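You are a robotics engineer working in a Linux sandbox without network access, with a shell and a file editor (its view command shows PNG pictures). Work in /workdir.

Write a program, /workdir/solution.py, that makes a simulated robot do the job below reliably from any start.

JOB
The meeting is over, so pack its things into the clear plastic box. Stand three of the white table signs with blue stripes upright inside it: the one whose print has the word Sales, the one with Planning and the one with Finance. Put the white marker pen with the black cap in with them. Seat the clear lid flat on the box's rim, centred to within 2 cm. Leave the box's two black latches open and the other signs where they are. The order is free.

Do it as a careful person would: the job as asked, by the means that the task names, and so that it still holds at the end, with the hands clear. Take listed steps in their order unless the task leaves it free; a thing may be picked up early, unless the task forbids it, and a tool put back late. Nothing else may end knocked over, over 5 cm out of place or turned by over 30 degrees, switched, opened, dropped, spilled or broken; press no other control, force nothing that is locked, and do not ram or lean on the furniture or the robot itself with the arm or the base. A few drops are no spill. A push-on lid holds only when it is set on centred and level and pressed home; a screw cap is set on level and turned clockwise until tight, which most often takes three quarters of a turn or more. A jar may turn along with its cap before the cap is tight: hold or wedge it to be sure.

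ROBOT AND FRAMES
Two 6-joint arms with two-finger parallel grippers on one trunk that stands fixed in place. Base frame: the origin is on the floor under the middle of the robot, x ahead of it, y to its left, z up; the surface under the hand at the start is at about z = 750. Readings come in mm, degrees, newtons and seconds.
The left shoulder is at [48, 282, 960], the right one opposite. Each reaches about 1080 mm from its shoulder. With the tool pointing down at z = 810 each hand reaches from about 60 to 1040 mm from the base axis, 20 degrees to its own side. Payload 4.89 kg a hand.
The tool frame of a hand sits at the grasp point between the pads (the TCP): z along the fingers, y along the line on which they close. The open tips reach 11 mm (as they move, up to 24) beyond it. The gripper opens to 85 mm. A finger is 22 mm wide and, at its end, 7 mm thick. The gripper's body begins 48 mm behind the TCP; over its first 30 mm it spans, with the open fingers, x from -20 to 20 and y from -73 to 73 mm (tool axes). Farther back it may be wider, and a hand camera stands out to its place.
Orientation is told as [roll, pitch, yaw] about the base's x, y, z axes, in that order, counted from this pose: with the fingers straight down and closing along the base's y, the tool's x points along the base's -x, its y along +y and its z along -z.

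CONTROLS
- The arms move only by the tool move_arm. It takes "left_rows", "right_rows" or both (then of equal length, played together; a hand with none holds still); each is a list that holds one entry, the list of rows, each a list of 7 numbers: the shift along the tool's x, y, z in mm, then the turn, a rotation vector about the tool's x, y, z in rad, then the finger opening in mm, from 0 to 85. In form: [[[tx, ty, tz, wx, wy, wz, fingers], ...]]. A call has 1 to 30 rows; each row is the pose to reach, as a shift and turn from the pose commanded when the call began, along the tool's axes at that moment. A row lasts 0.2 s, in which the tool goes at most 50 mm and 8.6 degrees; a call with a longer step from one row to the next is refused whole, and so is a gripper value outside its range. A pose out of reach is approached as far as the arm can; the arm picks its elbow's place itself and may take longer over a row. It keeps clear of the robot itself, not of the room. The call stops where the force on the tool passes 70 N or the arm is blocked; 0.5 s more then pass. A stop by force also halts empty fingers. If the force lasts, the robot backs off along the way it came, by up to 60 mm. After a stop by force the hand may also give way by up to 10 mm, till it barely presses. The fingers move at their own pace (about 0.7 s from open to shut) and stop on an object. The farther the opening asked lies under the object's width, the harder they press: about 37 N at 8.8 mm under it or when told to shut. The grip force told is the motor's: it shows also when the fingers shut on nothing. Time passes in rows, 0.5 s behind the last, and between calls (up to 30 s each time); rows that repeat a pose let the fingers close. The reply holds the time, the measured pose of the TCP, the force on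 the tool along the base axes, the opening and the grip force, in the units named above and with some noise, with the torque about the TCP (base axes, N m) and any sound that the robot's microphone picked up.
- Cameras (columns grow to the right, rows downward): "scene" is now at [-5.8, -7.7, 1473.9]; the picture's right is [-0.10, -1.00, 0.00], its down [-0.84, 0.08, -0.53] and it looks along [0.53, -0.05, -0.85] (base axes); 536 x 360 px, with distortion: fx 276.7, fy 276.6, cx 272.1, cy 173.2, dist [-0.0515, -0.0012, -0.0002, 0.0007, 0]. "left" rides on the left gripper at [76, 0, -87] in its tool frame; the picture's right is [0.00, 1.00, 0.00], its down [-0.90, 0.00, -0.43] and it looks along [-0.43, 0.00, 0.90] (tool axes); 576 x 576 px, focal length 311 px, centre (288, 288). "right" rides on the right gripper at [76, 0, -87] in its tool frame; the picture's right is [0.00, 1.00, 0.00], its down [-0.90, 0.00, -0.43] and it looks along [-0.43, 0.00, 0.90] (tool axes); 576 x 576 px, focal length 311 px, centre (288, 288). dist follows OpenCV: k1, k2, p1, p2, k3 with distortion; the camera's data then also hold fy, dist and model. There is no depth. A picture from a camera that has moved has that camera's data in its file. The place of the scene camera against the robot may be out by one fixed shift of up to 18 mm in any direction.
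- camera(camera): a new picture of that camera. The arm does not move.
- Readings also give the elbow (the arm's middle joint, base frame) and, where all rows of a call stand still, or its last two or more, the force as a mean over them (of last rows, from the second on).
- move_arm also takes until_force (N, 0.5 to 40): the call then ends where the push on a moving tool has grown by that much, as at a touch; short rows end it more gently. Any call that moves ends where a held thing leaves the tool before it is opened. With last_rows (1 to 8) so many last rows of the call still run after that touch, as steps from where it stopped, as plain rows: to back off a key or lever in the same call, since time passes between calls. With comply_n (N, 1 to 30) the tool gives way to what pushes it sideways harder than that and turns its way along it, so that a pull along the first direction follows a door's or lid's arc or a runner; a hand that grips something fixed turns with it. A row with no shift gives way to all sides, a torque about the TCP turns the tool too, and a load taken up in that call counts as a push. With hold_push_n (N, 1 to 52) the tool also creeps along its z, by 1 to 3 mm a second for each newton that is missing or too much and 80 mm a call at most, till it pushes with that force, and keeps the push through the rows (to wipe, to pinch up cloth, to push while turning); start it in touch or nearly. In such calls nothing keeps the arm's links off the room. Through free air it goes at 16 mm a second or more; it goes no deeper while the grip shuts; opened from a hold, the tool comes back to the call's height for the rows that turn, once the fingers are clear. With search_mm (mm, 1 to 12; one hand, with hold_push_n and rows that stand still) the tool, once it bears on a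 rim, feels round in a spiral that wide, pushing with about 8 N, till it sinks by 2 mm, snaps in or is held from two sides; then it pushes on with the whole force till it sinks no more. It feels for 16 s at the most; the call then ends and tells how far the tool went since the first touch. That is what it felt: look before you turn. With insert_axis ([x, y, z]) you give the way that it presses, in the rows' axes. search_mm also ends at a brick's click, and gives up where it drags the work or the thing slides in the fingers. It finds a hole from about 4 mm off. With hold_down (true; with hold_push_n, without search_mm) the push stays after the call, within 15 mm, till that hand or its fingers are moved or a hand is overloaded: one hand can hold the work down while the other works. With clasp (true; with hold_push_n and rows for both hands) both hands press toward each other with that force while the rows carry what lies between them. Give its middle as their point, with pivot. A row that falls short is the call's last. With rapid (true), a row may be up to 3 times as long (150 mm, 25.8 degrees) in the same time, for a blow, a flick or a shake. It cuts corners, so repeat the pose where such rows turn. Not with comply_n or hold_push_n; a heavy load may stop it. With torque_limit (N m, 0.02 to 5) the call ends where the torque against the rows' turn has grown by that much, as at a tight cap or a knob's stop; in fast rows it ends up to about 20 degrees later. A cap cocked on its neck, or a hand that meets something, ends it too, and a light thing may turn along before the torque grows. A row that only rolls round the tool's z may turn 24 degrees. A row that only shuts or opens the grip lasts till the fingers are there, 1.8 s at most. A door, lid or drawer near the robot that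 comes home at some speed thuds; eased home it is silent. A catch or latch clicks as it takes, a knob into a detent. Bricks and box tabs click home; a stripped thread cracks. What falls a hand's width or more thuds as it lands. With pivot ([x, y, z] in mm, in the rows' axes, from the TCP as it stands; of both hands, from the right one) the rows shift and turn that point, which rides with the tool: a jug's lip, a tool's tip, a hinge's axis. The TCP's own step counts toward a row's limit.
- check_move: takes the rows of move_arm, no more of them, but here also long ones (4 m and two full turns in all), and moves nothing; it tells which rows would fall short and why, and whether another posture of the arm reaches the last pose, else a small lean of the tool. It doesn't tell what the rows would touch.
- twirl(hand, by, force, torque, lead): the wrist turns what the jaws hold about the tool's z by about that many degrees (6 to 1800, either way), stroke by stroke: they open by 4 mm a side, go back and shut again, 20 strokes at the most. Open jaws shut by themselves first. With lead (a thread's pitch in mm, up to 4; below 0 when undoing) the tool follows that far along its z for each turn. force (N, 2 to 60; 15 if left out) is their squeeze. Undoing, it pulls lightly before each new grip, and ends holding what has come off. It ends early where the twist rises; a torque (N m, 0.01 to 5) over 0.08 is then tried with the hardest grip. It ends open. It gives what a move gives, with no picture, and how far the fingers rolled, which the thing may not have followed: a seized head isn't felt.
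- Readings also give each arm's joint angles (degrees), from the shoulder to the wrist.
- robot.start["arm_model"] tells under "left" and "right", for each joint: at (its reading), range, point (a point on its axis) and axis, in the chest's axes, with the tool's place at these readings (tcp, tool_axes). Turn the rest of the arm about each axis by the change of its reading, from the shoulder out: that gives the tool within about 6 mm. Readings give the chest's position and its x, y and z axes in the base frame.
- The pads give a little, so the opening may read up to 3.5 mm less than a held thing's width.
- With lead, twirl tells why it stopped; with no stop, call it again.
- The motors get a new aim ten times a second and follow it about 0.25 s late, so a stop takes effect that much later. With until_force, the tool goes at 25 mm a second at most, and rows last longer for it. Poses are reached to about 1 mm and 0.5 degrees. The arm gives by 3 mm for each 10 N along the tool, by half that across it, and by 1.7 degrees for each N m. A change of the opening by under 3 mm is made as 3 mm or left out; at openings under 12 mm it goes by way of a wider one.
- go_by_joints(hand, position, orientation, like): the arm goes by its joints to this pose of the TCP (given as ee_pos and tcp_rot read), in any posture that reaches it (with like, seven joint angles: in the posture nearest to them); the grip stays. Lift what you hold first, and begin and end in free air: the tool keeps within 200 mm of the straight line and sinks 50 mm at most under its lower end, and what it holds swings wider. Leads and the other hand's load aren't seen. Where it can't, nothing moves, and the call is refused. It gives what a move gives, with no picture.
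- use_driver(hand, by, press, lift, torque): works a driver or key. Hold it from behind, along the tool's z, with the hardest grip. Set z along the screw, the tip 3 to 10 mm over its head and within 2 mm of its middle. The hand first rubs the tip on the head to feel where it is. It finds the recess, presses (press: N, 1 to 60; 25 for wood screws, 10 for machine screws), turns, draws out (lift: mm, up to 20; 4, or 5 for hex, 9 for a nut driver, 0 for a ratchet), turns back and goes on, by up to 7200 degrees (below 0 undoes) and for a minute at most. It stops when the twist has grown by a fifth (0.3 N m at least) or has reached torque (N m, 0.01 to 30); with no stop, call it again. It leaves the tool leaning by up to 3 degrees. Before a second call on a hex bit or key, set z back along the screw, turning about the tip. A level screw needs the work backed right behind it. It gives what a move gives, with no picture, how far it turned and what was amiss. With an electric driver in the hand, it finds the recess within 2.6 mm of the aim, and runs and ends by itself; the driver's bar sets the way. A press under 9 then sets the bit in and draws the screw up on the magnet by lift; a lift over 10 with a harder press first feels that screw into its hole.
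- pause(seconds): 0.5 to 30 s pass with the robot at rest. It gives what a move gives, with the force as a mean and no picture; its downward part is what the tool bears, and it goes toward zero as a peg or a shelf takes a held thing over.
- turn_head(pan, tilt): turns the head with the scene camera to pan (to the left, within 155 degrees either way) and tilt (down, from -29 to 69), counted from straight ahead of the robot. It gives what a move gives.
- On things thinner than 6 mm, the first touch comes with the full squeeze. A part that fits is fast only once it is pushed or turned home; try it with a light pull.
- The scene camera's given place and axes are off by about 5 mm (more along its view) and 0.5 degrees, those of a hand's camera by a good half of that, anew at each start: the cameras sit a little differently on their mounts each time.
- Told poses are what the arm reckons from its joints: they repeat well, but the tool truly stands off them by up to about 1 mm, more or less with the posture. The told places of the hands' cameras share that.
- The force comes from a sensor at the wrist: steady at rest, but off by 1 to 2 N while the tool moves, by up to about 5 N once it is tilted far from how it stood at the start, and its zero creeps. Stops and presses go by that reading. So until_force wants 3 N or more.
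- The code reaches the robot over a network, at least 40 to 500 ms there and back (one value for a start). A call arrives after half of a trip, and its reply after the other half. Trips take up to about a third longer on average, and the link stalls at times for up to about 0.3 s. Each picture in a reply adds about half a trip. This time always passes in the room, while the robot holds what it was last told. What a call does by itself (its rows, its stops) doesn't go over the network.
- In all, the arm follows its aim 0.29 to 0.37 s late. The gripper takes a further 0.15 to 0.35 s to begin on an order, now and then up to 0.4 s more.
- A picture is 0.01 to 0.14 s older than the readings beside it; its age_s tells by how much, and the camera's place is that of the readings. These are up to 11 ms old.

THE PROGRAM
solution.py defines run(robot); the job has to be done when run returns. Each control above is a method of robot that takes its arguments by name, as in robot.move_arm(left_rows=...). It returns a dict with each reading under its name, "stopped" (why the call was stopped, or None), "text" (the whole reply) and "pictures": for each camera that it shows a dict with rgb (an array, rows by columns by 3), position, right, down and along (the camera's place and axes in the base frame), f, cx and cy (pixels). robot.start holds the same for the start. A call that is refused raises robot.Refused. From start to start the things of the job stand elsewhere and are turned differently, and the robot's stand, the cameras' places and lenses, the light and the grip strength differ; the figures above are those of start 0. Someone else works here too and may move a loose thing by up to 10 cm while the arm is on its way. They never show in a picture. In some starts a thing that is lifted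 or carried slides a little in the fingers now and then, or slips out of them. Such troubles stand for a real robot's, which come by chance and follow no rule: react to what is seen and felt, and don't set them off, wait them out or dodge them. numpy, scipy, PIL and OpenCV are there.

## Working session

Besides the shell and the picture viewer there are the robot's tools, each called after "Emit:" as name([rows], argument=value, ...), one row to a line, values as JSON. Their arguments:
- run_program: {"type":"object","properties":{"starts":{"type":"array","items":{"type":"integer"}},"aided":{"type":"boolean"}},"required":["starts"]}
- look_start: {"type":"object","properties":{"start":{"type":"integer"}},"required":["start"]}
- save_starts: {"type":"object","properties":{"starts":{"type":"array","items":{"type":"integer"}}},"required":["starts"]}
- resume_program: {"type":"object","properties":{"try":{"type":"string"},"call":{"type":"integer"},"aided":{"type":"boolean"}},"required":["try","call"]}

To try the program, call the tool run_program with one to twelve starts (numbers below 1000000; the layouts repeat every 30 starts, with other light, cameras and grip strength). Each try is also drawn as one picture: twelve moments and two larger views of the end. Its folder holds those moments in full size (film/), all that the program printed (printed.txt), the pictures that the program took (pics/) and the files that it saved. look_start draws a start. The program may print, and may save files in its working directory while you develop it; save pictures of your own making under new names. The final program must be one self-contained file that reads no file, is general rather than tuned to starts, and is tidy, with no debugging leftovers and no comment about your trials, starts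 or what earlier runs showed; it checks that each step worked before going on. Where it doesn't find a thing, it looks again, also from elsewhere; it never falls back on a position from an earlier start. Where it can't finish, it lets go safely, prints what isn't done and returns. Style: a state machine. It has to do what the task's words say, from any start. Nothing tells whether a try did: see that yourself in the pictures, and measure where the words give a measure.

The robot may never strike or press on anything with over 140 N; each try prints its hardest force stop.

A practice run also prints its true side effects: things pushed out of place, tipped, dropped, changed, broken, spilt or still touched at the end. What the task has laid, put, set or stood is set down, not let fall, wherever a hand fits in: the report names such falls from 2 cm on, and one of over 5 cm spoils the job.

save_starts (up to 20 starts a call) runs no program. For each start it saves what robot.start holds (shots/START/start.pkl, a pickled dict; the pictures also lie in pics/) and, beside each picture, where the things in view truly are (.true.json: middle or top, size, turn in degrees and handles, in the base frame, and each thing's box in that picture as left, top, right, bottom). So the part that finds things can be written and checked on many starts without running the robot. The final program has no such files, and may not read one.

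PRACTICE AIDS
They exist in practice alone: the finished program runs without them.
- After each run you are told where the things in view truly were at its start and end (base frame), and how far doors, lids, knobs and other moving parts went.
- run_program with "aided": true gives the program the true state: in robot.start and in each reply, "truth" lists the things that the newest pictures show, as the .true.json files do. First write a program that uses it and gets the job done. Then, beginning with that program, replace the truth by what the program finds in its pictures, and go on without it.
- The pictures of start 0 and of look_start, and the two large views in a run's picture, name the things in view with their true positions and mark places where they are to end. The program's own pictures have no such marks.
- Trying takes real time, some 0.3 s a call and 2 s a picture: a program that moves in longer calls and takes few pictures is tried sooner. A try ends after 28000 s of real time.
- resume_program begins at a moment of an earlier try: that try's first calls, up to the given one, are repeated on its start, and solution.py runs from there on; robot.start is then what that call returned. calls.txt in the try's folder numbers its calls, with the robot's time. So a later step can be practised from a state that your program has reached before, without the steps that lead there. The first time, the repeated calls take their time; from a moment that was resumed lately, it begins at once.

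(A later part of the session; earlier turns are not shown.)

View /workdir/runs/046_start98/film.png

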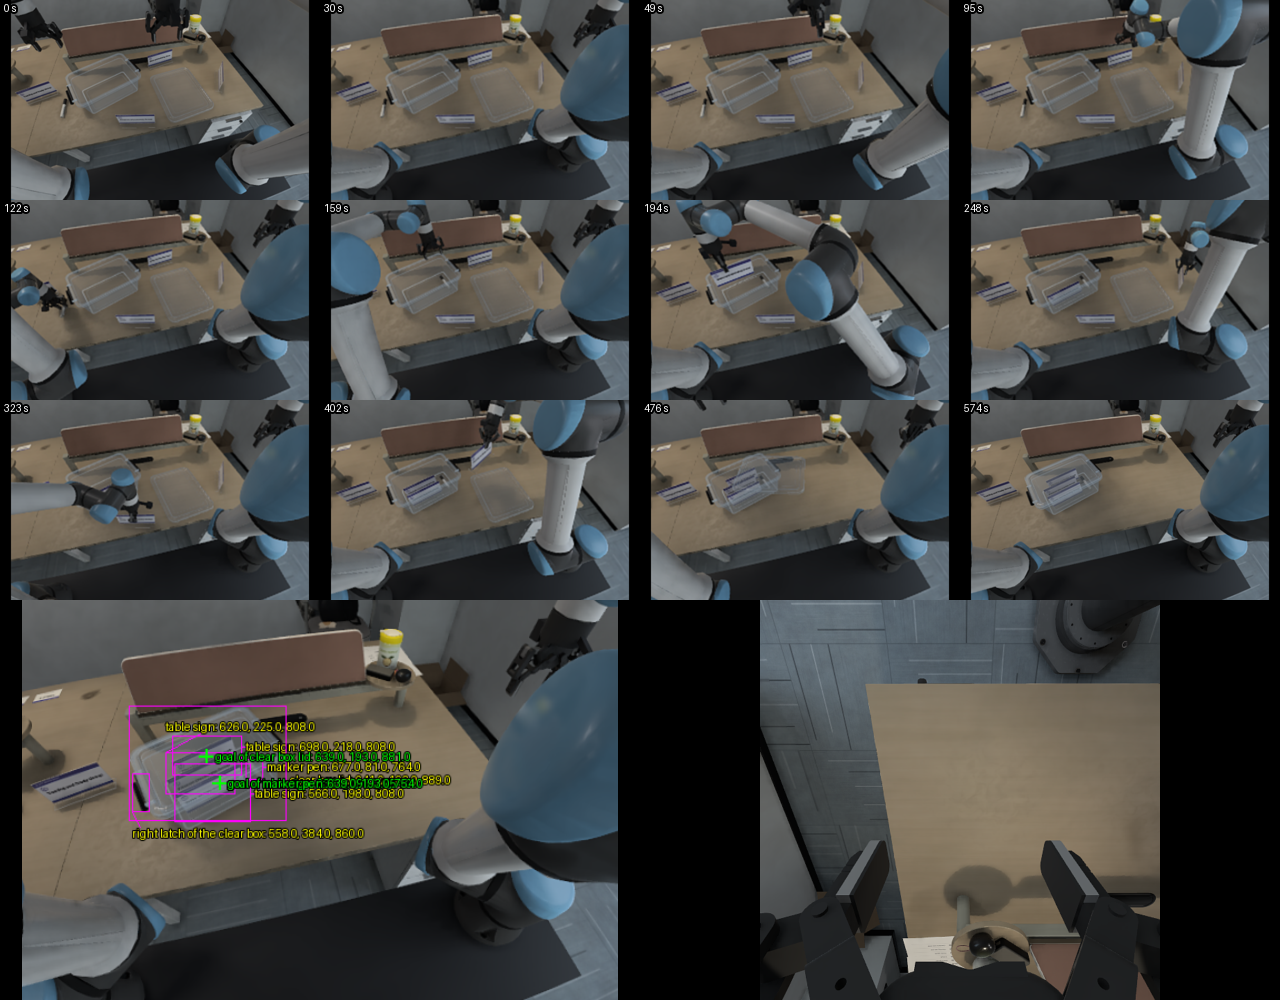

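Emit:
run_program(starts=[107,108,109,110,111,112,113,114,115,116,117,118])

```text
start 107: the program ran to its end; ended at 421 s after 217 calls; force stops 0; side effects: none; picture: runs/047_start107/film.png
truly, at the start (base frame, mm): table sign middle [761.0, -230.0, 804.0], turned -67.0 degrees; storage box top [569.0, 221.0, 754.0], turned -89.0 degrees; table sign middle [466.0, -586.0, 804.0], turned 112.0 degrees; table sign middle [362.0, 171.0, 804.0], turned 82.0 degrees; marker pen middle [508.0, 530.0, 759.0], turned -90.0 degrees; clear box lid middle [426.0, -252.0, 758.0], turned 8.0 degrees; rim of the clear storage box top [569.0, 221.0, 881.0], turned -89.0 degrees; clear storage box middle [569.0, 221.0, 822.0], turned -89.0 degrees; right latch of the clear box middle [571.0, 13.0, 860.0], turned to 158.0 degrees (shut 0.0, open 158.0); left latch of the clear box middle [567.0, 430.0, 860.0], turned to 158.0 degrees (shut 0.0, open 158.0); earbud case lid middle [796.0, -461.0, 937.0], turned to -0.0 degrees (shut 0.0, open 100.0)
truly, at the end (base frame, mm): table sign middle [562.0, 187.0, 808.0], turned -89.0 degrees; storage box top [562.0, 223.0, 754.0], turned -90.0 degrees; table sign middle [626.0, 189.0, 808.0], turned 90.0 degrees; table sign middle [498.0, 188.0, 808.0], turned 91.0 degrees; marker pen middle [552.0, 336.0, 764.0], turned 90.0 degrees; clear box lid middle [563.0, 223.0, 889.0], turned 90.0 degrees; rim of the clear storage box top [562.0, 223.0, 881.0], turned -90.0 degrees; left latch of the clear box middle [560.0, 431.0, 860.0], turned to 158.0 degrees (shut 0.0, open 158.0)
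truly, parts that move: right latch of the clear box turns from 0 (shut) to 158 (open) degrees: 158 at the start, 158 to 158 on the way, 158 at the end; left latch of the clear box turns from 0 (shut) to 158 (open) degrees: 158 at the start, 158 to 158 on the way, 158 at the end; earbud case lid turns from 0 (shut) to 100 (open) degrees: -0 at the start, -0 to -0 on the way, -0 at the end; canister flap turns from 0 (shut) to 130 (open) degrees: -0 at the start, -0 to -0 on the way, -0 at the end; right cable flap turns from 0 (shut) to 100 (open) degrees: -0 at the start, -0 to -0 on the way, -0 at the end; drawer key turns from 0 (shut) to 90 (open) degrees: 90 at the start, 90 to 90 on the way, 90 at the end; right pedestal top drawer slides from 0 (shut) to 360 (open) mm: 0 at the start, 0 to 0 on the way, 0 at the end
All is packed and the lid is seated.

start 108: the program ran to its end; ended at 449 s after 211 calls; force stops 0; side effects: none; picture: runs/047_start108/film.png
truly, at the start (base frame, mm): table sign middle [833.0, -122.0, 804.0], turned 104.0 degrees; storage box top [619.0, 122.0, 754.0], turned -89.0 degrees; table sign middle [355.0, -654.0, 804.0], turned 88.0 degrees; table sign middle [364.0, 234.0, 804.0], turned 95.0 degrees; marker pen middle [558.0, 430.0, 759.0], turned -90.0 degrees; clear box lid middle [508.0, -287.0, 758.0], turned 8.0 degrees; rim of the clear storage box top [619.0, 122.0, 881.0], turned -89.0 degrees; right latch of the clear box middle [621.0, -87.0, 860.0], turned to 158.0 degrees (shut 0.0, open 158.0); left latch of the clear box middle [617.0, 330.0, 860.0], turned to 158.0 degrees (shut 0.0, open 158.0); clear storage box middle [619.0, 122.0, 822.0], turned -89.0 degrees
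truly, at the end (base frame, mm): table sign middle [613.0, 156.0, 808.0], turned 90.0 degrees; storage box top [613.0, 121.0, 754.0], turned -90.0 degrees; table sign middle [548.0, 155.0, 808.0], turned 90.0 degrees; table sign middle [678.0, 157.0, 808.0], turned 90.0 degrees; marker pen middle [603.0, 11.0, 764.0], turned -90.0 degrees; clear box lid middle [614.0, 123.0, 889.0], turned -90.0 degrees; rim of the clear storage box top [613.0, 121.0, 881.0], turned -90.0 degrees; left latch of the clear box middle [612.0, 329.0, 860.0], turned to 158.0 degrees (shut 0.0, open 158.0)
truly, parts that move: right latch of the clear box turns from 0 (shut) to 158 (open) degrees: 158 at the start, 158 to 158 on the way, 158 at the end; left latch of the clear box turns from 0 (shut) to 158 (open) degrees: 158 at the start, 158 to 158 on the way, 158 at the end; earbud case lid turns from 0 (shut) to 100 (open) degrees: -0 at the start, -0 to -0 on the way, -0 at the end; canister flap turns from 0 (shut) to 130 (open) degrees: -0 at the start, -0 to -0 on the way, -0 at the end; right cable flap turns from 0 (shut) to 100 (open) degrees: -0 at the start, -0 to -0 on the way, -0 at the end; drawer key turns from 0 (shut) to 90 (open) degrees: 90 at the start, 90 to 90 on the way, 90 at the end; right pedestal top drawer slides from 0 (shut) to 360 (open) mm: 0 at the start, 0 to 0 on the way, 0 at the end
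All is packed and the lid is seated.

start 109: the program ran to its end; ended at 439 s after 215 calls; force stops 0; side effects: none; picture: runs/047_start109/film.png
truly, at the start (base frame, mm): table sign middle [711.0, -330.0, 804.0], turned -67.0 degrees; storage box top [477.0, 105.0, 754.0], turned 87.0 degrees; table sign middle [568.0, -666.0, 804.0], turned -91.0 degrees; table sign middle [250.0, 33.0, 804.0], turned -101.0 degrees; marker pen middle [458.0, 430.0, 759.0], turned -90.0 degrees; clear box lid middle [430.0, -310.0, 758.0], turned 8.0 degrees; rim of the clear storage box top [477.0, 105.0, 881.0], turned 87.0 degrees; left latch of the clear box middle [468.0, -103.0, 860.0], turned to 158.0 degrees (shut 0.0, open 158.0); right latch of the clear box middle [486.0, 313.0, 860.0], turned to 158.0 degrees (shut 0.0, open 158.0); clear storage box middle [477.0, 105.0, 822.0], turned 87.0 degrees; earbud case lid middle [745.0, -562.0, 937.0], turned to -0.0 degrees (shut 0.0, open 100.0); power bank middle [796.0, -491.0, 917.0], turned -133.0 degrees; earbud case middle [745.0, -562.0, 916.0], turned -70.0 degrees; canister flap middle [856.0, -541.0, 1032.0], turned to -0.0 degrees (shut 0.0, open 130.0); yellow canister lid middle [855.0, -542.0, 1020.0], turned -123.0 degrees; bead charm middle [793.0, -559.0, 913.0], turned -98.0 degrees
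truly, at the end (base frame, mm): table sign middle [485.0, 70.0, 808.0], turned -93.0 degrees; storage box top [485.0, 104.0, 754.0], turned 87.0 degrees; table sign middle [548.0, 65.0, 808.0], turned -93.0 degrees; table sign middle [420.0, 74.0, 808.0], turned -93.0 degrees; marker pen middle [480.0, 216.0, 764.0], turned 87.0 degrees; clear box lid middle [484.0, 105.0, 889.0], turned 87.0 degrees; rim of the clear storage box top [485.0, 104.0, 881.0], turned 87.0 degrees; right latch of the clear box middle [496.0, 312.0, 860.0], turned to 158.0 degrees (shut 0.0, open 158.0); earbud case lid middle [745.0, -562.0, 937.0], turned to -0.0 degrees (shut 0.0, open 100.0); table sign middle [600.0, 600.0, 804.0], turned -76.0 degrees; earbud case middle [745.0, -562.0, 916.0], turned -70.0 degrees
truly, parts that move: left latch of the clear box turns from 0 (shut) to 158 (open) degrees: 158 at the start, 158 to 158 on the way, 158 at the end; right latch of the clear box turns from 0 (shut) to 158 (open) degrees: 158 at the start, 158 to 158 on the way, 158 at the end; earbud case lid turns from 0 (shut) to 100 (open) degrees: -0 at the start, -0 to -0 on the way, -0 at the end; canister flap turns from 0 (shut) to 130 (open) degrees: -0 at the start, -0 to -0 on the way, -0 at the end; right cable flap turns from 0 (shut) to 100 (open) degrees: -0 at the start, -0 to -0 on the way, -0 at the end
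All is packed and the lid is seated.

start 110: the program ran to its end; ended at 423 s after 211 calls; force stops 0; side effects: none; picture: runs/047_start110/film.png
truly, at the start (base frame, mm): table sign middle [759.0, -375.0, 804.0], turned 91.0 degrees; storage box top [553.0, 90.0, 754.0], turned 2.0 degrees; table sign middle [461.0, -598.0, 804.0], turned -150.0 degrees; table sign middle [300.0, 130.0, 804.0], turned 92.0 degrees; marker pen middle [508.0, 430.0, 759.0], turned -90.0 degrees; clear box lid middle [468.0, -295.0, 758.0], turned 8.0 degrees; rim of the clear storage box top [553.0, 90.0, 881.0], turned 2.0 degrees; clear storage box middle [553.0, 90.0, 822.0], turned 2.0 degrees; left latch of the clear box middle [345.0, 81.0, 860.0], turned to 158.0 degrees (shut 0.0, open 158.0); right latch of the clear box middle [761.0, 99.0, 860.0], turned to 158.0 degrees (shut 0.0, open 158.0); earbud case lid middle [795.0, -562.0, 937.0], turned to -0.0 degrees (shut 0.0, open 100.0); power bank middle [846.0, -491.0, 917.0], turned -133.0 degrees; earbud case middle [795.0, -562.0, 916.0], turned -70.0 degrees; canister flap middle [906.0, -541.0, 1032.0], turned to -0.0 degrees (shut 0.0, open 130.0); yellow canister lid middle [905.0, -542.0, 1020.0], turned -123.0 degrees; wipes canister middle [905.0, -542.0, 963.0], turned -123.0 degrees
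truly, at the end (base frame, mm): table sign middle [588.0, 83.0, 808.0], turned -178.0 degrees; storage box top [553.0, 81.0, 754.0], turned 2.0 degrees; table sign middle [591.0, 18.0, 808.0], turned -178.0 degrees; table sign middle [588.0, 146.0, 808.0], turned 2.0 degrees; marker pen middle [443.0, 86.0, 764.0], turned -178.0 degrees; clear box lid middle [553.0, 84.0, 889.0], turned 2.0 degrees; rim of the clear storage box top [553.0, 81.0, 881.0], turned 2.0 degrees; table sign middle [650.0, 600.0, 804.0], turned -76.0 degrees; earbud case lid middle [795.0, -562.0, 937.0], turned to -0.0 degrees (shut 0.0, open 100.0)
truly, parts that move: left latch of the clear box turns from 0 (shut) to 158 (open) degrees: 158 at the start, 158 to 158 on the way, 158 at the end; right latch of the clear box turns from 0 (shut) to 158 (open) degrees: 158 at the start, 158 to 158 on the way, 158 at the end; earbud case lid turns from 0 (shut) to 100 (open) degrees: -0 at the start, -0 to -0 on the way, -0 at the end; canister flap turns from 0 (shut) to 130 (open) degrees: -0 at the start, -0 to -0 on the way, -0 at the end; right cable flap turns from 0 (shut) to 100 (open) degrees: -0 at the start, -0 to -0 on the way, -0 at the end; right pedestal top drawer slides from 0 (shut) to 360 (open) mm: 0 at the start, 0 to 0 on the way, 0 at the end
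All is packed and the lid is seated.

start 111: the program ran to its end; ended at 437 s after 218 calls; force stops 0; side effects: none; picture: runs/047_start111/film.png
truly, at the start (base frame, mm): table sign middle [806.0, -266.0, 804.0], turned 90.0 degrees; storage box top [549.0, 214.0, 754.0], turned -91.0 degrees; table sign middle [581.0, -584.0, 804.0], turned -124.0 degrees; table sign middle [334.0, 64.0, 804.0], turned 77.0 degrees; marker pen middle [508.0, 480.0, 759.0], turned -90.0 degrees; clear box lid middle [453.0, -279.0, 758.0], turned 8.0 degrees; rim of the clear storage box top [549.0, 214.0, 881.0], turned -91.0 degrees; clear storage box middle [549.0, 214.0, 822.0], turned -91.0 degrees; right latch of the clear box middle [545.0, 6.0, 860.0], turned to 158.0 degrees (shut 0.0, open 158.0); left latch of the clear box middle [553.0, 422.0, 860.0], turned to 158.0 degrees (shut 0.0, open 158.0)
truly, at the end (base frame, mm): table sign middle [543.0, 250.0, 808.0], turned 89.0 degrees; storage box top [541.0, 214.0, 754.0], turned -91.0 degrees; table sign middle [480.0, 250.0, 808.0], turned -91.0 degrees; table sign middle [608.0, 247.0, 808.0], turned 89.0 degrees; marker pen middle [530.0, 105.0, 764.0], turned -92.0 degrees; clear box lid middle [544.0, 214.0, 889.0], turned 89.0 degrees; rim of the clear storage box top [541.0, 214.0, 881.0], turned -91.0 degrees; left latch of the clear box middle [546.0, 422.0, 860.0], turned to 158.0 degrees (shut 0.0, open 158.0); table sign middle [650.0, 650.0, 804.0], turned -76.0 degrees
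truly, parts that move: right latch of the clear box turns from 0 (shut) to 158 (open) degrees: 158 at the start, 158 to 158 on the way, 158 at the end; left latch of the clear box turns from 0 (shut) to 158 (open) degrees: 158 at the start, 158 to 158 on the way, 158 at the end; earbud case lid turns from 0 (shut) to 100 (open) degrees: -0 at the start, -0 to -0 on the way, -0 at the end; canister flap turns from 0 (shut) to 130 (open) degrees: -0 at the start, -0 to -0 on the way, -0 at the end; right cable flap turns from 0 (shut) to 100 (open) degrees: -0 at the start, -0 to -0 on the way, -0 at the end; right pedestal top drawer slides from 0 (shut) to 360 (open) mm: 0 at the start, 0 to 0 on the way, 0 at the end
All is packed and the lid is seated.

start 112: the program ran to its end; ended at 505 s after 247 calls; force stops 0; side effects: none; picture: runs/047_start112/film.png
truly, at the start (base frame, mm): table sign middle [741.0, -247.0, 804.0], turned -101.0 degrees; storage box top [652.0, 120.0, 754.0], turned -99.0 degrees; table sign middle [474.0, -672.0, 804.0], turned -1.0 degrees; table sign middle [429.0, 181.0, 804.0], turned 91.0 degrees; marker pen middle [508.0, 480.0, 759.0], turned -90.0 degrees; clear box lid middle [461.0, -405.0, 758.0], turned 8.0 degrees; rim of the clear storage box top [652.0, 120.0, 881.0], turned -99.0 degrees; left latch of the clear box middle [684.0, 325.0, 860.0], turned to 158.0 degrees (shut 0.0, open 158.0); right latch of the clear box middle [620.0, -86.0, 860.0], turned to 158.0 degrees (shut 0.0, open 158.0); clear storage box middle [652.0, 120.0, 822.0], turned -99.0 degrees
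truly, at the end (base frame, mm): table sign middle [649.0, 155.0, 808.0], turned -99.0 degrees; storage box top [644.0, 122.0, 754.0], turned -99.0 degrees; table sign middle [587.0, 165.0, 808.0], turned 81.0 degrees; table sign middle [714.0, 147.0, 808.0], turned 81.0 degrees; marker pen middle [615.0, 6.0, 764.0], turned 81.0 degrees; clear box lid middle [645.0, 123.0, 889.0], turned 81.0 degrees; rim of the clear storage box top [644.0, 122.0, 881.0], turned -99.0 degrees; table sign middle [650.0, 650.0, 804.0], turned -76.0 degrees
truly, parts that move: left latch of the clear box turns from 0 (shut) to 158 (open) degrees: 158 at the start, 158 to 158 on the way, 158 at the end; right latch of the clear box turns from 0 (shut) to 158 (open) degrees: 158 at the start, 158 to 158 on the way, 158 at the end; earbud case lid turns from 0 (shut) to 100 (open) degrees: -0 at the start, -0 to -0 on the way, -0 at the end; canister flap turns from 0 (shut) to 130 (open) degrees: -0 at the start, -0 to -0 on the way, -0 at the end; right cable flap turns from 0 (shut) to 100 (open) degrees: -0 at the start, -0 to -0 on the way, -0 at the end; right pedestal top drawer slides from 0 (shut) to 360 (open) mm: 0 at the start, 0 to 0 on the way, 0 at the end; drawer key turns from 0 (shut) to 90 (open) degrees: 90 at the start, 90 to 90 on the way, 90 at the end
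Setback in CARRY: the lid slipped out of the fingers
All is packed and the lid is seated.

start 113: the program ran to its end; ended at 471 s after 217 calls; force stops 0; side effects: none; picture: runs/047_start113/film.png
truly, at the start (base frame, mm): table sign middle [775.0, -291.0, 804.0], turned 87.0 degrees; storage box top [694.0, 263.0, 754.0], turned 86.0 degrees; table sign middle [554.0, -504.0, 804.0], turned -154.0 degrees; table sign middle [371.0, 99.0, 804.0], turned -79.0 degrees; marker pen middle [558.0, 530.0, 759.0], turned -90.0 degrees; clear box lid middle [508.0, -210.0, 758.0], turned 8.0 degrees; rim of the clear storage box top [694.0, 263.0, 881.0], turned 86.0 degrees; left latch of the clear box middle [681.0, 55.0, 860.0], turned to 158.0 degrees (shut 0.0, open 158.0); clear storage box middle [694.0, 263.0, 822.0], turned 86.0 degrees
truly, at the end (base frame, mm): table sign middle [689.0, 297.0, 808.0], turned 86.0 degrees; storage box top [686.0, 262.0, 754.0], turned 87.0 degrees; table sign middle [624.0, 285.0, 808.0], turned -94.0 degrees; table sign middle [753.0, 293.0, 808.0], turned -94.0 degrees; marker pen middle [689.0, 153.0, 764.0], turned -93.0 degrees; clear box lid middle [687.0, 262.0, 889.0], turned 87.0 degrees; rim of the clear storage box top [686.0, 262.0, 881.0], turned 87.0 degrees; right latch of the clear box middle [699.0, 470.0, 860.0], turned to 158.0 degrees (shut 0.0, open 158.0)
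truly, parts that move: left latch of the clear box turns from 0 (shut) to 158 (open) degrees: 158 at the start, 158 to 158 on the way, 158 at the end; right latch of the clear box turns from 0 (shut) to 158 (open) degrees: 158 at the start, 158 to 158 on the way, 158 at the end; earbud case lid turns from 0 (shut) to 100 (open) degrees: -0 at the start, -0 to -0 on the way, -0 at the end; canister flap turns from 0 (shut) to 130 (open) degrees: -0 at the start, -0 to -0 on the way, -0 at the end; right cable flap turns from 0 (shut) to 100 (open) degrees: -0 at the start, -0 to -0 on the way, -0 at the end; right pedestal top drawer slides from 0 (shut) to 360 (open) mm: 0 at the start, 0 to 0 on the way, 0 at the end; drawer key turns from 0 (shut) to 90 (open) degrees: 90 at the start, 90 to 90 on the way, 90 at the end
All is packed and the lid is seated.

start 114: the program ran to its end; ended at 421 s after 218 calls; force stops 0; side effects: none; picture: runs/047_start114/film.png
truly, at the start (base frame, mm): table sign middle [831.0, -166.0, 804.0], turned 91.0 degrees; storage box top [619.0, 221.0, 754.0], turned -89.0 degrees; table sign middle [386.0, -506.0, 804.0], turned 144.0 degrees; table sign middle [366.0, 103.0, 804.0], turned -126.0 degrees; marker pen middle [558.0, 530.0, 759.0], turned -90.0 degrees; clear box lid middle [535.0, -192.0, 758.0], turned 8.0 degrees; rim of the clear storage box top [619.0, 221.0, 881.0], turned -89.0 degrees; left latch of the clear box middle [617.0, 429.0, 860.0], turned to 158.0 degrees (shut 0.0, open 158.0); clear storage box middle [619.0, 221.0, 822.0], turned -89.0 degrees; right latch of the clear box middle [621.0, 13.0, 860.0], turned to 158.0 degrees (shut 0.0, open 158.0); earbud case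 lid middle [845.0, -462.0, 937.0], turned to -0.0 degrees (shut 0.0, open 100.0); power bank middle [896.0, -391.0, 917.0], turned -133.0 degrees; earbud case middle [845.0, -462.0, 916.0], turned -70.0 degrees; yellow canister lid middle [955.0, -442.0, 1020.0], turned -123.0 degrees; black marker pen cap middle [611.0, 530.0, 760.0], turned -90.0 degrees; wipes canister middle [955.0, -442.0, 963.0], turned -123.0 degrees
truly, at the end (base frame, mm): table sign middle [550.0, 258.0, 808.0], turned 90.0 degrees; storage box top [613.0, 222.0, 754.0], turned -90.0 degrees; table sign middle [677.0, 260.0, 808.0], turned 90.0 degrees; table sign middle [614.0, 257.0, 808.0], turned -90.0 degrees; marker pen middle [603.0, 113.0, 764.0], turned -90.0 degrees; clear box lid middle [613.0, 224.0, 889.0], turned -90.0 degrees; rim of the clear storage box top [613.0, 222.0, 881.0], turned -90.0 degrees; left latch of the clear box middle [611.0, 430.0, 860.0], turned to 158.0 degrees (shut 0.0, open 158.0)
truly, parts that move: left latch of the clear box turns from 0 (shut) to 158 (open) degrees: 158 at the start, 158 to 158 on the way, 158 at the end; right latch of the clear box turns from 0 (shut) to 158 (open) degrees: 158 at the start, 158 to 158 on the way, 158 at the end; earbud case lid turns from 0 (shut) to 100 (open) degrees: -0 at the start, -0 to -0 on the way, -0 at the end; canister flap turns from 0 (shut) to 130 (open) degrees: -0 at the start, -0 to -0 on the way, -0 at the end; right cable flap turns from 0 (shut) to 100 (open) degrees: -0 at the start, -0 to -0 on the way, -0 at the end; drawer key turns from 0 (shut) to 90 (open) degrees: 90 at the start, 90 to 90 on the way, 90 at the end; right pedestal top drawer slides from 0 (shut) to 360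 (open) mm: 0 at the start, 0 to 0 on the way, 0 at the end
All is packed and the lid is seated.

start 115: the program ran to its end; ended at 450 s after 212 calls; force stops 0; side effects: none; picture: runs/047_start115/film.png
truly, at the start (base frame, mm): table sign middle [783.0, -327.0, 804.0], turned 115.0 degrees; storage box top [569.0, 122.0, 754.0], turned -89.0 degrees; table sign middle [432.0, -697.0, 804.0], turned 38.0 degrees; table sign middle [316.0, 254.0, 804.0], turned 43.0 degrees; marker pen middle [508.0, 430.0, 759.0], turned -90.0 degrees; clear box lid middle [430.0, -412.0, 758.0], turned 8.0 degrees; rim of the clear storage box top [569.0, 122.0, 881.0], turned -89.0 degrees; left latch of the clear box middle [567.0, 330.0, 860.0], turned to 158.0 degrees (shut 0.0, open 158.0); clear storage box middle [569.0, 122.0, 822.0], turned -89.0 degrees; right latch of the clear box middle [571.0, -87.0, 860.0], turned to 158.0 degrees (shut 0.0, open 158.0); black marker pen cap middle [561.0, 430.0, 760.0], turned -90.0 degrees
truly, at the end (base frame, mm): table sign middle [564.0, 156.0, 808.0], turned 91.0 degrees; storage box top [563.0, 121.0, 754.0], turned -90.0 degrees; table sign middle [628.0, 156.0, 808.0], turned 90.0 degrees; table sign middle [500.0, 155.0, 808.0], turned 90.0 degrees; marker pen middle [553.0, 11.0, 764.0], turned -90.0 degrees; clear box lid middle [564.0, 121.0, 889.0], turned 90.0 degrees; rim of the clear storage box top [563.0, 121.0, 881.0], turned -90.0 degrees; left latch of the clear box middle [562.0, 329.0, 860.0], turned to 158.0 degrees (shut 0.0, open 158.0); table sign middle [650.0, 600.0, 804.0], turned -76.0 degrees; earbud case lid middle [796.0, -561.0, 937.0], turned to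 -0.0 degrees (shut 0.0, open 100.0)
truly, parts that move: left latch of the clear box turns from 0 (shut) to 158 (open) degrees: 158 at the start, 158 to 158 on the way, 158 at the end; right latch of the clear box turns from 0 (shut) to 158 (open) degrees: 158 at the start, 158 to 158 on the way, 158 at the end; earbud case lid turns from 0 (shut) to 100 (open) degrees: -0 at the start, -0 to -0 on the way, -0 at the end; canister flap turns from 0 (shut) to 130 (open) degrees: -0 at the start, -0 to -0 on the way, -0 at the end; right cable flap turns from 0 (shut) to 100 (open) degrees: -0 at the start, -0 to -0 on the way, -0 at the end; drawer key turns from 0 (shut) to 90 (open) degrees: 90 at the start, 90 to 90 on the way, 90 at the end; right pedestal top drawer slides from 0 (shut) to 360 (open) mm: 0 at the start, 0 to 0 on the way, 0 at the end
All is packed and the lid is seated.

start 116: the program ran to its end; ended at 609 s after 321 calls; force stops 0; side effects: none; picture: runs/047_start116/film.png
truly, at the start (base frame, mm): table sign middle [717.0, -138.0, 804.0], turned 98.0 degrees; storage box top [533.0, 225.0, 754.0], turned -102.0 degrees; table sign middle [427.0, -573.0, 804.0], turned 157.0 degrees; table sign middle [262.0, 272.0, 804.0], turned -115.0 degrees; marker pen middle [458.0, 530.0, 759.0], turned -90.0 degrees; clear box lid middle [436.0, -294.0, 758.0], turned 8.0 degrees; rim of the clear storage box top [533.0, 225.0, 881.0], turned -102.0 degrees; right latch of the clear box middle [490.0, 21.0, 860.0], turned to 158.0 degrees (shut 0.0, open 158.0); clear storage box middle [533.0, 225.0, 822.0], turned -102.0 degrees; left latch of the clear box middle [576.0, 428.0, 860.0], turned to 158.0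 degrees (shut 0.0, open 158.0); power bank middle [796.0, -391.0, 917.0], turned -133.0 degrees; earbud case lid middle [745.0, -462.0, 937.0], turned to -0.0 degrees (shut 0.0, open 100.0); earbud case middle [745.0, -462.0, 916.0], turned -70.0 degrees; canister flap middle [856.0, -441.0, 1032.0], turned to -0.0 degrees (shut 0.0, open 130.0); yellow canister lid middle [855.0, -442.0, 1020.0], turned -123.0 degrees; bead charm middle [793.0, -459.0, 913.0], turned -98.0 degrees
truly, at the end (base frame, mm): table sign middle [536.0, 263.0, 808.0], turned 78.0 degrees; storage box top [527.0, 227.0, 754.0], turned -102.0 degrees; table sign middle [473.0, 274.0, 808.0], turned -103.0 degrees; table sign middle [598.0, 248.0, 808.0], turned -103.0 degrees; marker pen middle [494.0, 124.0, 764.0], turned -102.0 degrees; clear box lid middle [528.0, 227.0, 889.0], turned 78.0 degrees; rim of the clear storage box top [527.0, 227.0, 881.0], turned -102.0 degrees; left latch of the clear box middle [571.0, 430.0, 860.0], turned to 158.0 degrees (shut 0.0, open 158.0); earbud case lid middle [745.0, -462.0, 937.0], turned to -0.0 degrees (shut 0.0, open 100.0); earbud case middle [745.0, -462.0, 916.0], turned -70.0 degrees; table sign middle [600.0, 700.0, 804.0], turned -76.0 degrees
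truly, parts that move: right latch of the clear box turns from 0 (shut) to 158 (open) degrees: 158 at the start, 158 to 158 on the way, 158 at the end; left latch of the clear box turns from 0 (shut) to 158 (open) degrees: 158 at the start, 158 to 158 on the way, 158 at the end; earbud case lid turns from 0 (shut) to 100 (open) degrees: -0 at the start, -0 to -0 on the way, -0 at the end; canister flap turns from 0 (shut) to 130 (open) degrees: -0 at the start, -0 to -0 on the way, -0 at the end; right cable flap turns from 0 (shut) to 100 (open) degrees: -0 at the start, -0 to -0 on the way, -0 at the end; right pedestal top drawer slides from 0 (shut) to 360 (open) mm: 0 at the start, 0 to 0 on the way, 0 at the end
Setback in TAKE: the lid slipped out of the fingers
Setback in TAKE: the lid slipped out of the fingers
Setback in CARRY: the lid slipped out of the fingers
All is packed and the lid is seated.

start 117: the program ran to its end; ended at 1037 s after 493 calls; force stops 0; side effects: none; picture: runs/047_start117/film.png
truly, at the start (base frame, mm): table sign middle [724.0, -183.0, 804.0], turned 92.0 degrees; storage box top [648.0, 250.0, 754.0], turned 78.0 degrees; table sign middle [288.0, -524.0, 804.0], turned -98.0 degrees; table sign middle [324.0, 290.0, 804.0], turned 72.0 degrees; marker pen middle [508.0, 530.0, 759.0], turned -90.0 degrees; clear box lid middle [457.0, -225.0, 758.0], turned 8.0 degrees; rim of the clear storage box top [648.0, 250.0, 881.0], turned 78.0 degrees; right latch of the clear box middle [693.0, 453.0, 860.0], turned to 158.0 degrees (shut 0.0, open 158.0); left latch of the clear box middle [603.0, 47.0, 860.0], turned to 158.0 degrees (shut 0.0, open 158.0); clear storage box middle [648.0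, 250.0, 822.0], turned 78.0 degrees; black marker pen cap middle [561.0, 530.0, 760.0], turned -90.0 degrees; power bank middle [846.0, -391.0, 917.0], turned -133.0 degrees; earbud case lid middle [796.0, -461.0, 937.0], turned to -0.0 degrees (shut 0.0, open 100.0)
truly, at the end (base frame, mm): table sign middle [641.0, 217.0, 808.0], turned 78.0 degrees; storage box top [649.0, 250.0, 754.0], turned 77.0 degrees; table sign middle [578.0, 230.0, 808.0], turned -103.0 degrees; table sign middle [704.0, 203.0, 808.0], turned 77.0 degrees; marker pen middle [664.0, 361.0, 764.0], turned 77.0 degrees; clear box lid middle [537.0, -233.0, 758.0], turned 0.0 degrees; rim of the clear storage box top [649.0, 250.0, 881.0], turned 77.0 degrees; right latch of the clear box middle [695.0, 453.0, 860.0], turned to 158.0 degrees (shut 0.0, open 158.0)
truly, parts that move: right latch of the clear box turns from 0 (shut) to 158 (open) degrees: 158 at the start, 158 to 158 on the way, 158 at the end; left latch of the clear box turns from 0 (shut) to 158 (open) degrees: 158 at the start, 158 to 158 on the way, 158 at the end; earbud case lid turns from 0 (shut) to 100 (open) degrees: -0 at the start, -0 to -0 on the way, -0 at the end; canister flap turns from 0 (shut) to 130 (open) degrees: -0 at the start, -0 to -0 on the way, -0 at the end; right cable flap turns from 0 (shut) to 100 (open) degrees: -0 at the start, -0 to -0 on the way, -0 at the end; drawer key turns from 0 (shut) to 90 (open) degrees: 90 at the start, 90 to 90 on the way, 90 at the end; right pedestal top drawer slides from 0 (shut) to 360 (open) mm: 0 at the start, 0 to 0 on the way, 0 at the end
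Setback in TAKE: the Finance slipped out of the fingers
Setback in RECOVER: the left arm stopped on its way: stopped in row 1 (left hand): the held thing left the tool; the commanded pose is now the measured one
Setback in TAKE: the lid slipped out of the fingers
Not done: the lid is not seated on the box.

start 118: the program ran to its end; ended at 563 s after 286 calls; force stops 0; side effects: none; picture: runs/047_start118/film.png
truly, at the start (base frame, mm): table sign middle [761.0, -330.0, 804.0], turned -67.0 degrees; storage box top [561.0, 164.0, 754.0], turned -91.0 degrees; table sign middle [501.0, -680.0, 804.0], turned 149.0 degrees; table sign middle [306.0, 223.0, 804.0], turned 92.0 degrees; marker pen middle [508.0, 430.0, 759.0], turned -90.0 degrees; clear box lid middle [462.0, -322.0, 758.0], turned 8.0 degrees; rim of the clear storage box top [561.0, 164.0, 881.0], turned -91.0 degrees; left latch of the clear box middle [563.0, 372.0, 860.0], turned to 158.0 degrees (shut 0.0, open 158.0); clear storage box middle [561.0, 164.0, 822.0], turned -91.0 degrees; right latch of the clear box middle [559.0, -44.0, 860.0], turned to 158.0 degrees (shut 0.0, open 158.0); black marker pen cap middle [561.0, 430.0, 760.0], turned -90.0 degrees
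truly, at the end (base frame, mm): table sign middle [554.0, 128.0, 808.0], turned -91.0 degrees; table sign middle [619.0, 125.0, 808.0], turned -91.0 degrees; table sign middle [489.0, 131.0, 808.0], turned 89.0 degrees; marker pen middle [566.0, 273.0, 764.0], turned 89.0 degrees; clear box lid middle [555.0, 165.0, 889.0], turned -91.0 degrees; rim of the clear storage box top [553.0, 164.0, 881.0], turned -91.0 degrees; left latch of the clear box middle [555.0, 372.0, 860.0], turned to 158.0 degrees (shut 0.0, open 158.0); table sign middle [650.0, 600.0, 804.0], turned -76.0 degrees; earbud case lid middle [795.0, -562.0, 937.0], turned to -0.0 degrees (shut 0.0, open 100.0)
truly, parts that move: left latch of the clear box turns from 0 (shut) to 158 (open) degrees: 158 at the start, 158 to 158 on the way, 158 at the end; right latch of the clear box turns from 0 (shut) to 158 (open) degrees: 158 at the start, 158 to 158 on the way, 158 at the end; earbud case lid turns from 0 (shut) to 100 (open) degrees: -0 at the start, -0 to -0 on the way, -0 at the end; canister flap turns from 0 (shut) to 130 (open) degrees: -0 at the start, -0 to -0 on the way, -0 at the end; right cable flap turns from 0 (shut) to 100 (open) degrees: -0 at the start, -0 to -0 on the way, -0 at the end; drawer key turns from 0 (shut) to 90 (open) degrees: 90 at the start, 90 to 90 on the way, 90 at the end; right pedestal top drawer slides from 0 (shut) to 360 (open) mm: 0 at the start, 0 to 0 on the way, 0 at the end
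Setback in CARRY: the lid slipped out of the fingers
Setback in CARRY: the lid slipped out of the fingers
All is packed and the lid is seated.
```

View /workdir/runs/047_start117/film.png

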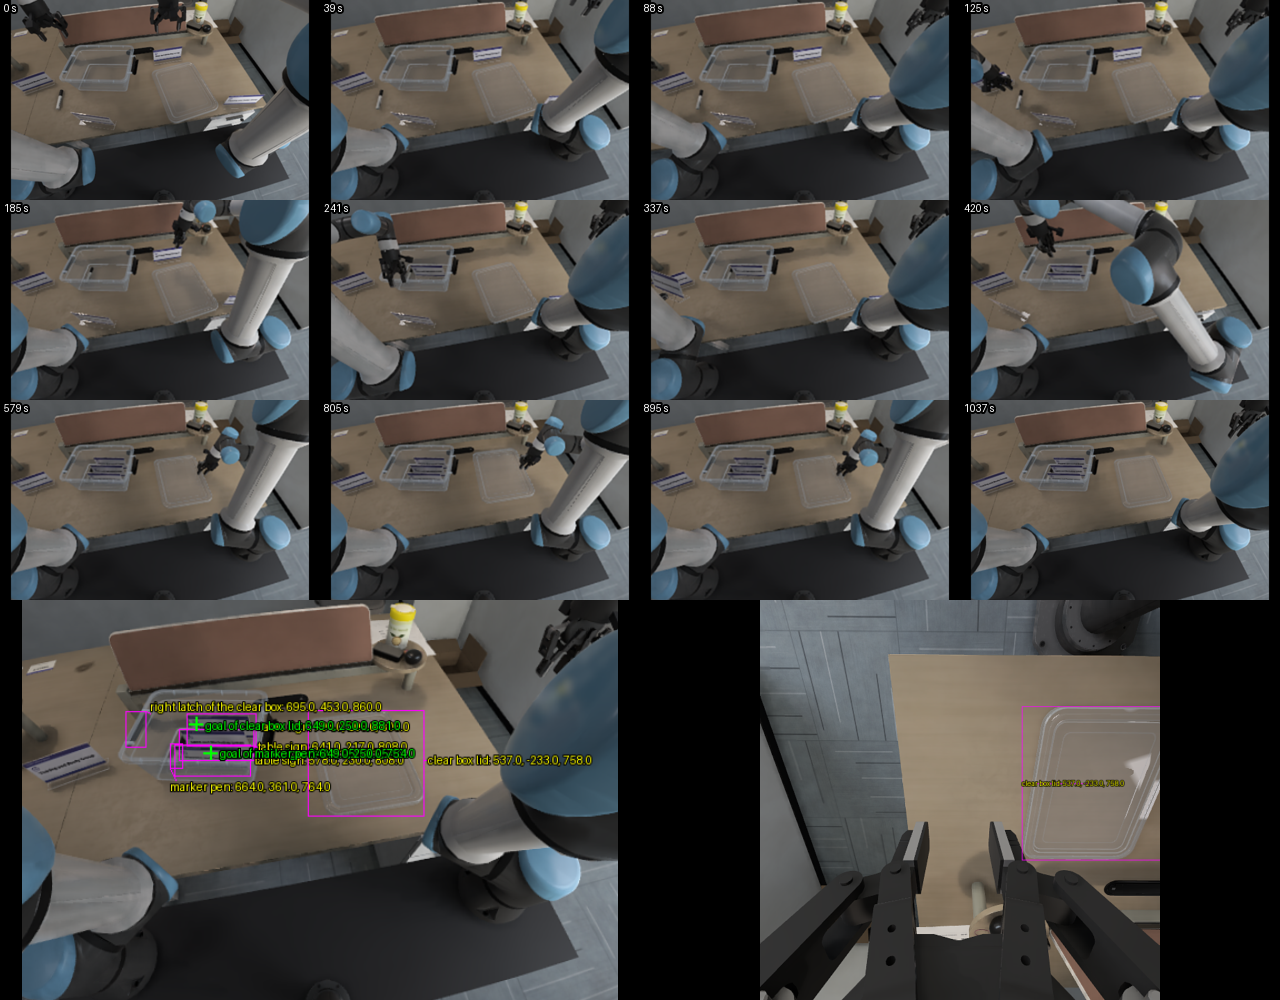

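```bash
cd /workdir && wc -l src/* && ls dev && cat build.sh && head -5 runs/047_start117/calls.txt && ls runs/047_start117/pics | wc -l
```

```text
  294 src/p1_geom.py
  202 src/p2_arm.py
  336 src/p3_plan.py
  462 src/p4_view.py
   79 src/p5_read.py
  558 src/p6_job.py
 1931 total
aided.py
collect.py
data.py
drop.py
e1.py
e2.py
e3.py
e4.py
e5.py
e6.py
e7.py
ed.py
fake.py
jolt.py
lib0.py
lidcollect.py
liddata.py
liddrop.py
list.py
mont.py
neardrop.py
odd.py
pics.py
replay.py
signdata.py
spy.py
summ.py
trace.py
truelid.py
vis0.py
#!/bin/bash
cd /workdir
cat src/p1_geom.py src/p2_arm.py src/p4_view.py src/p5_read.py src/p3_plan.py src/p6_job.py "$@" > solution.py
python -c "import solution"
1 2.8 s move_arm
2 6.4 s move_arm
3 6.6 s check_move
4 9.3 s move_arm
5 9.5 s camera
162
```

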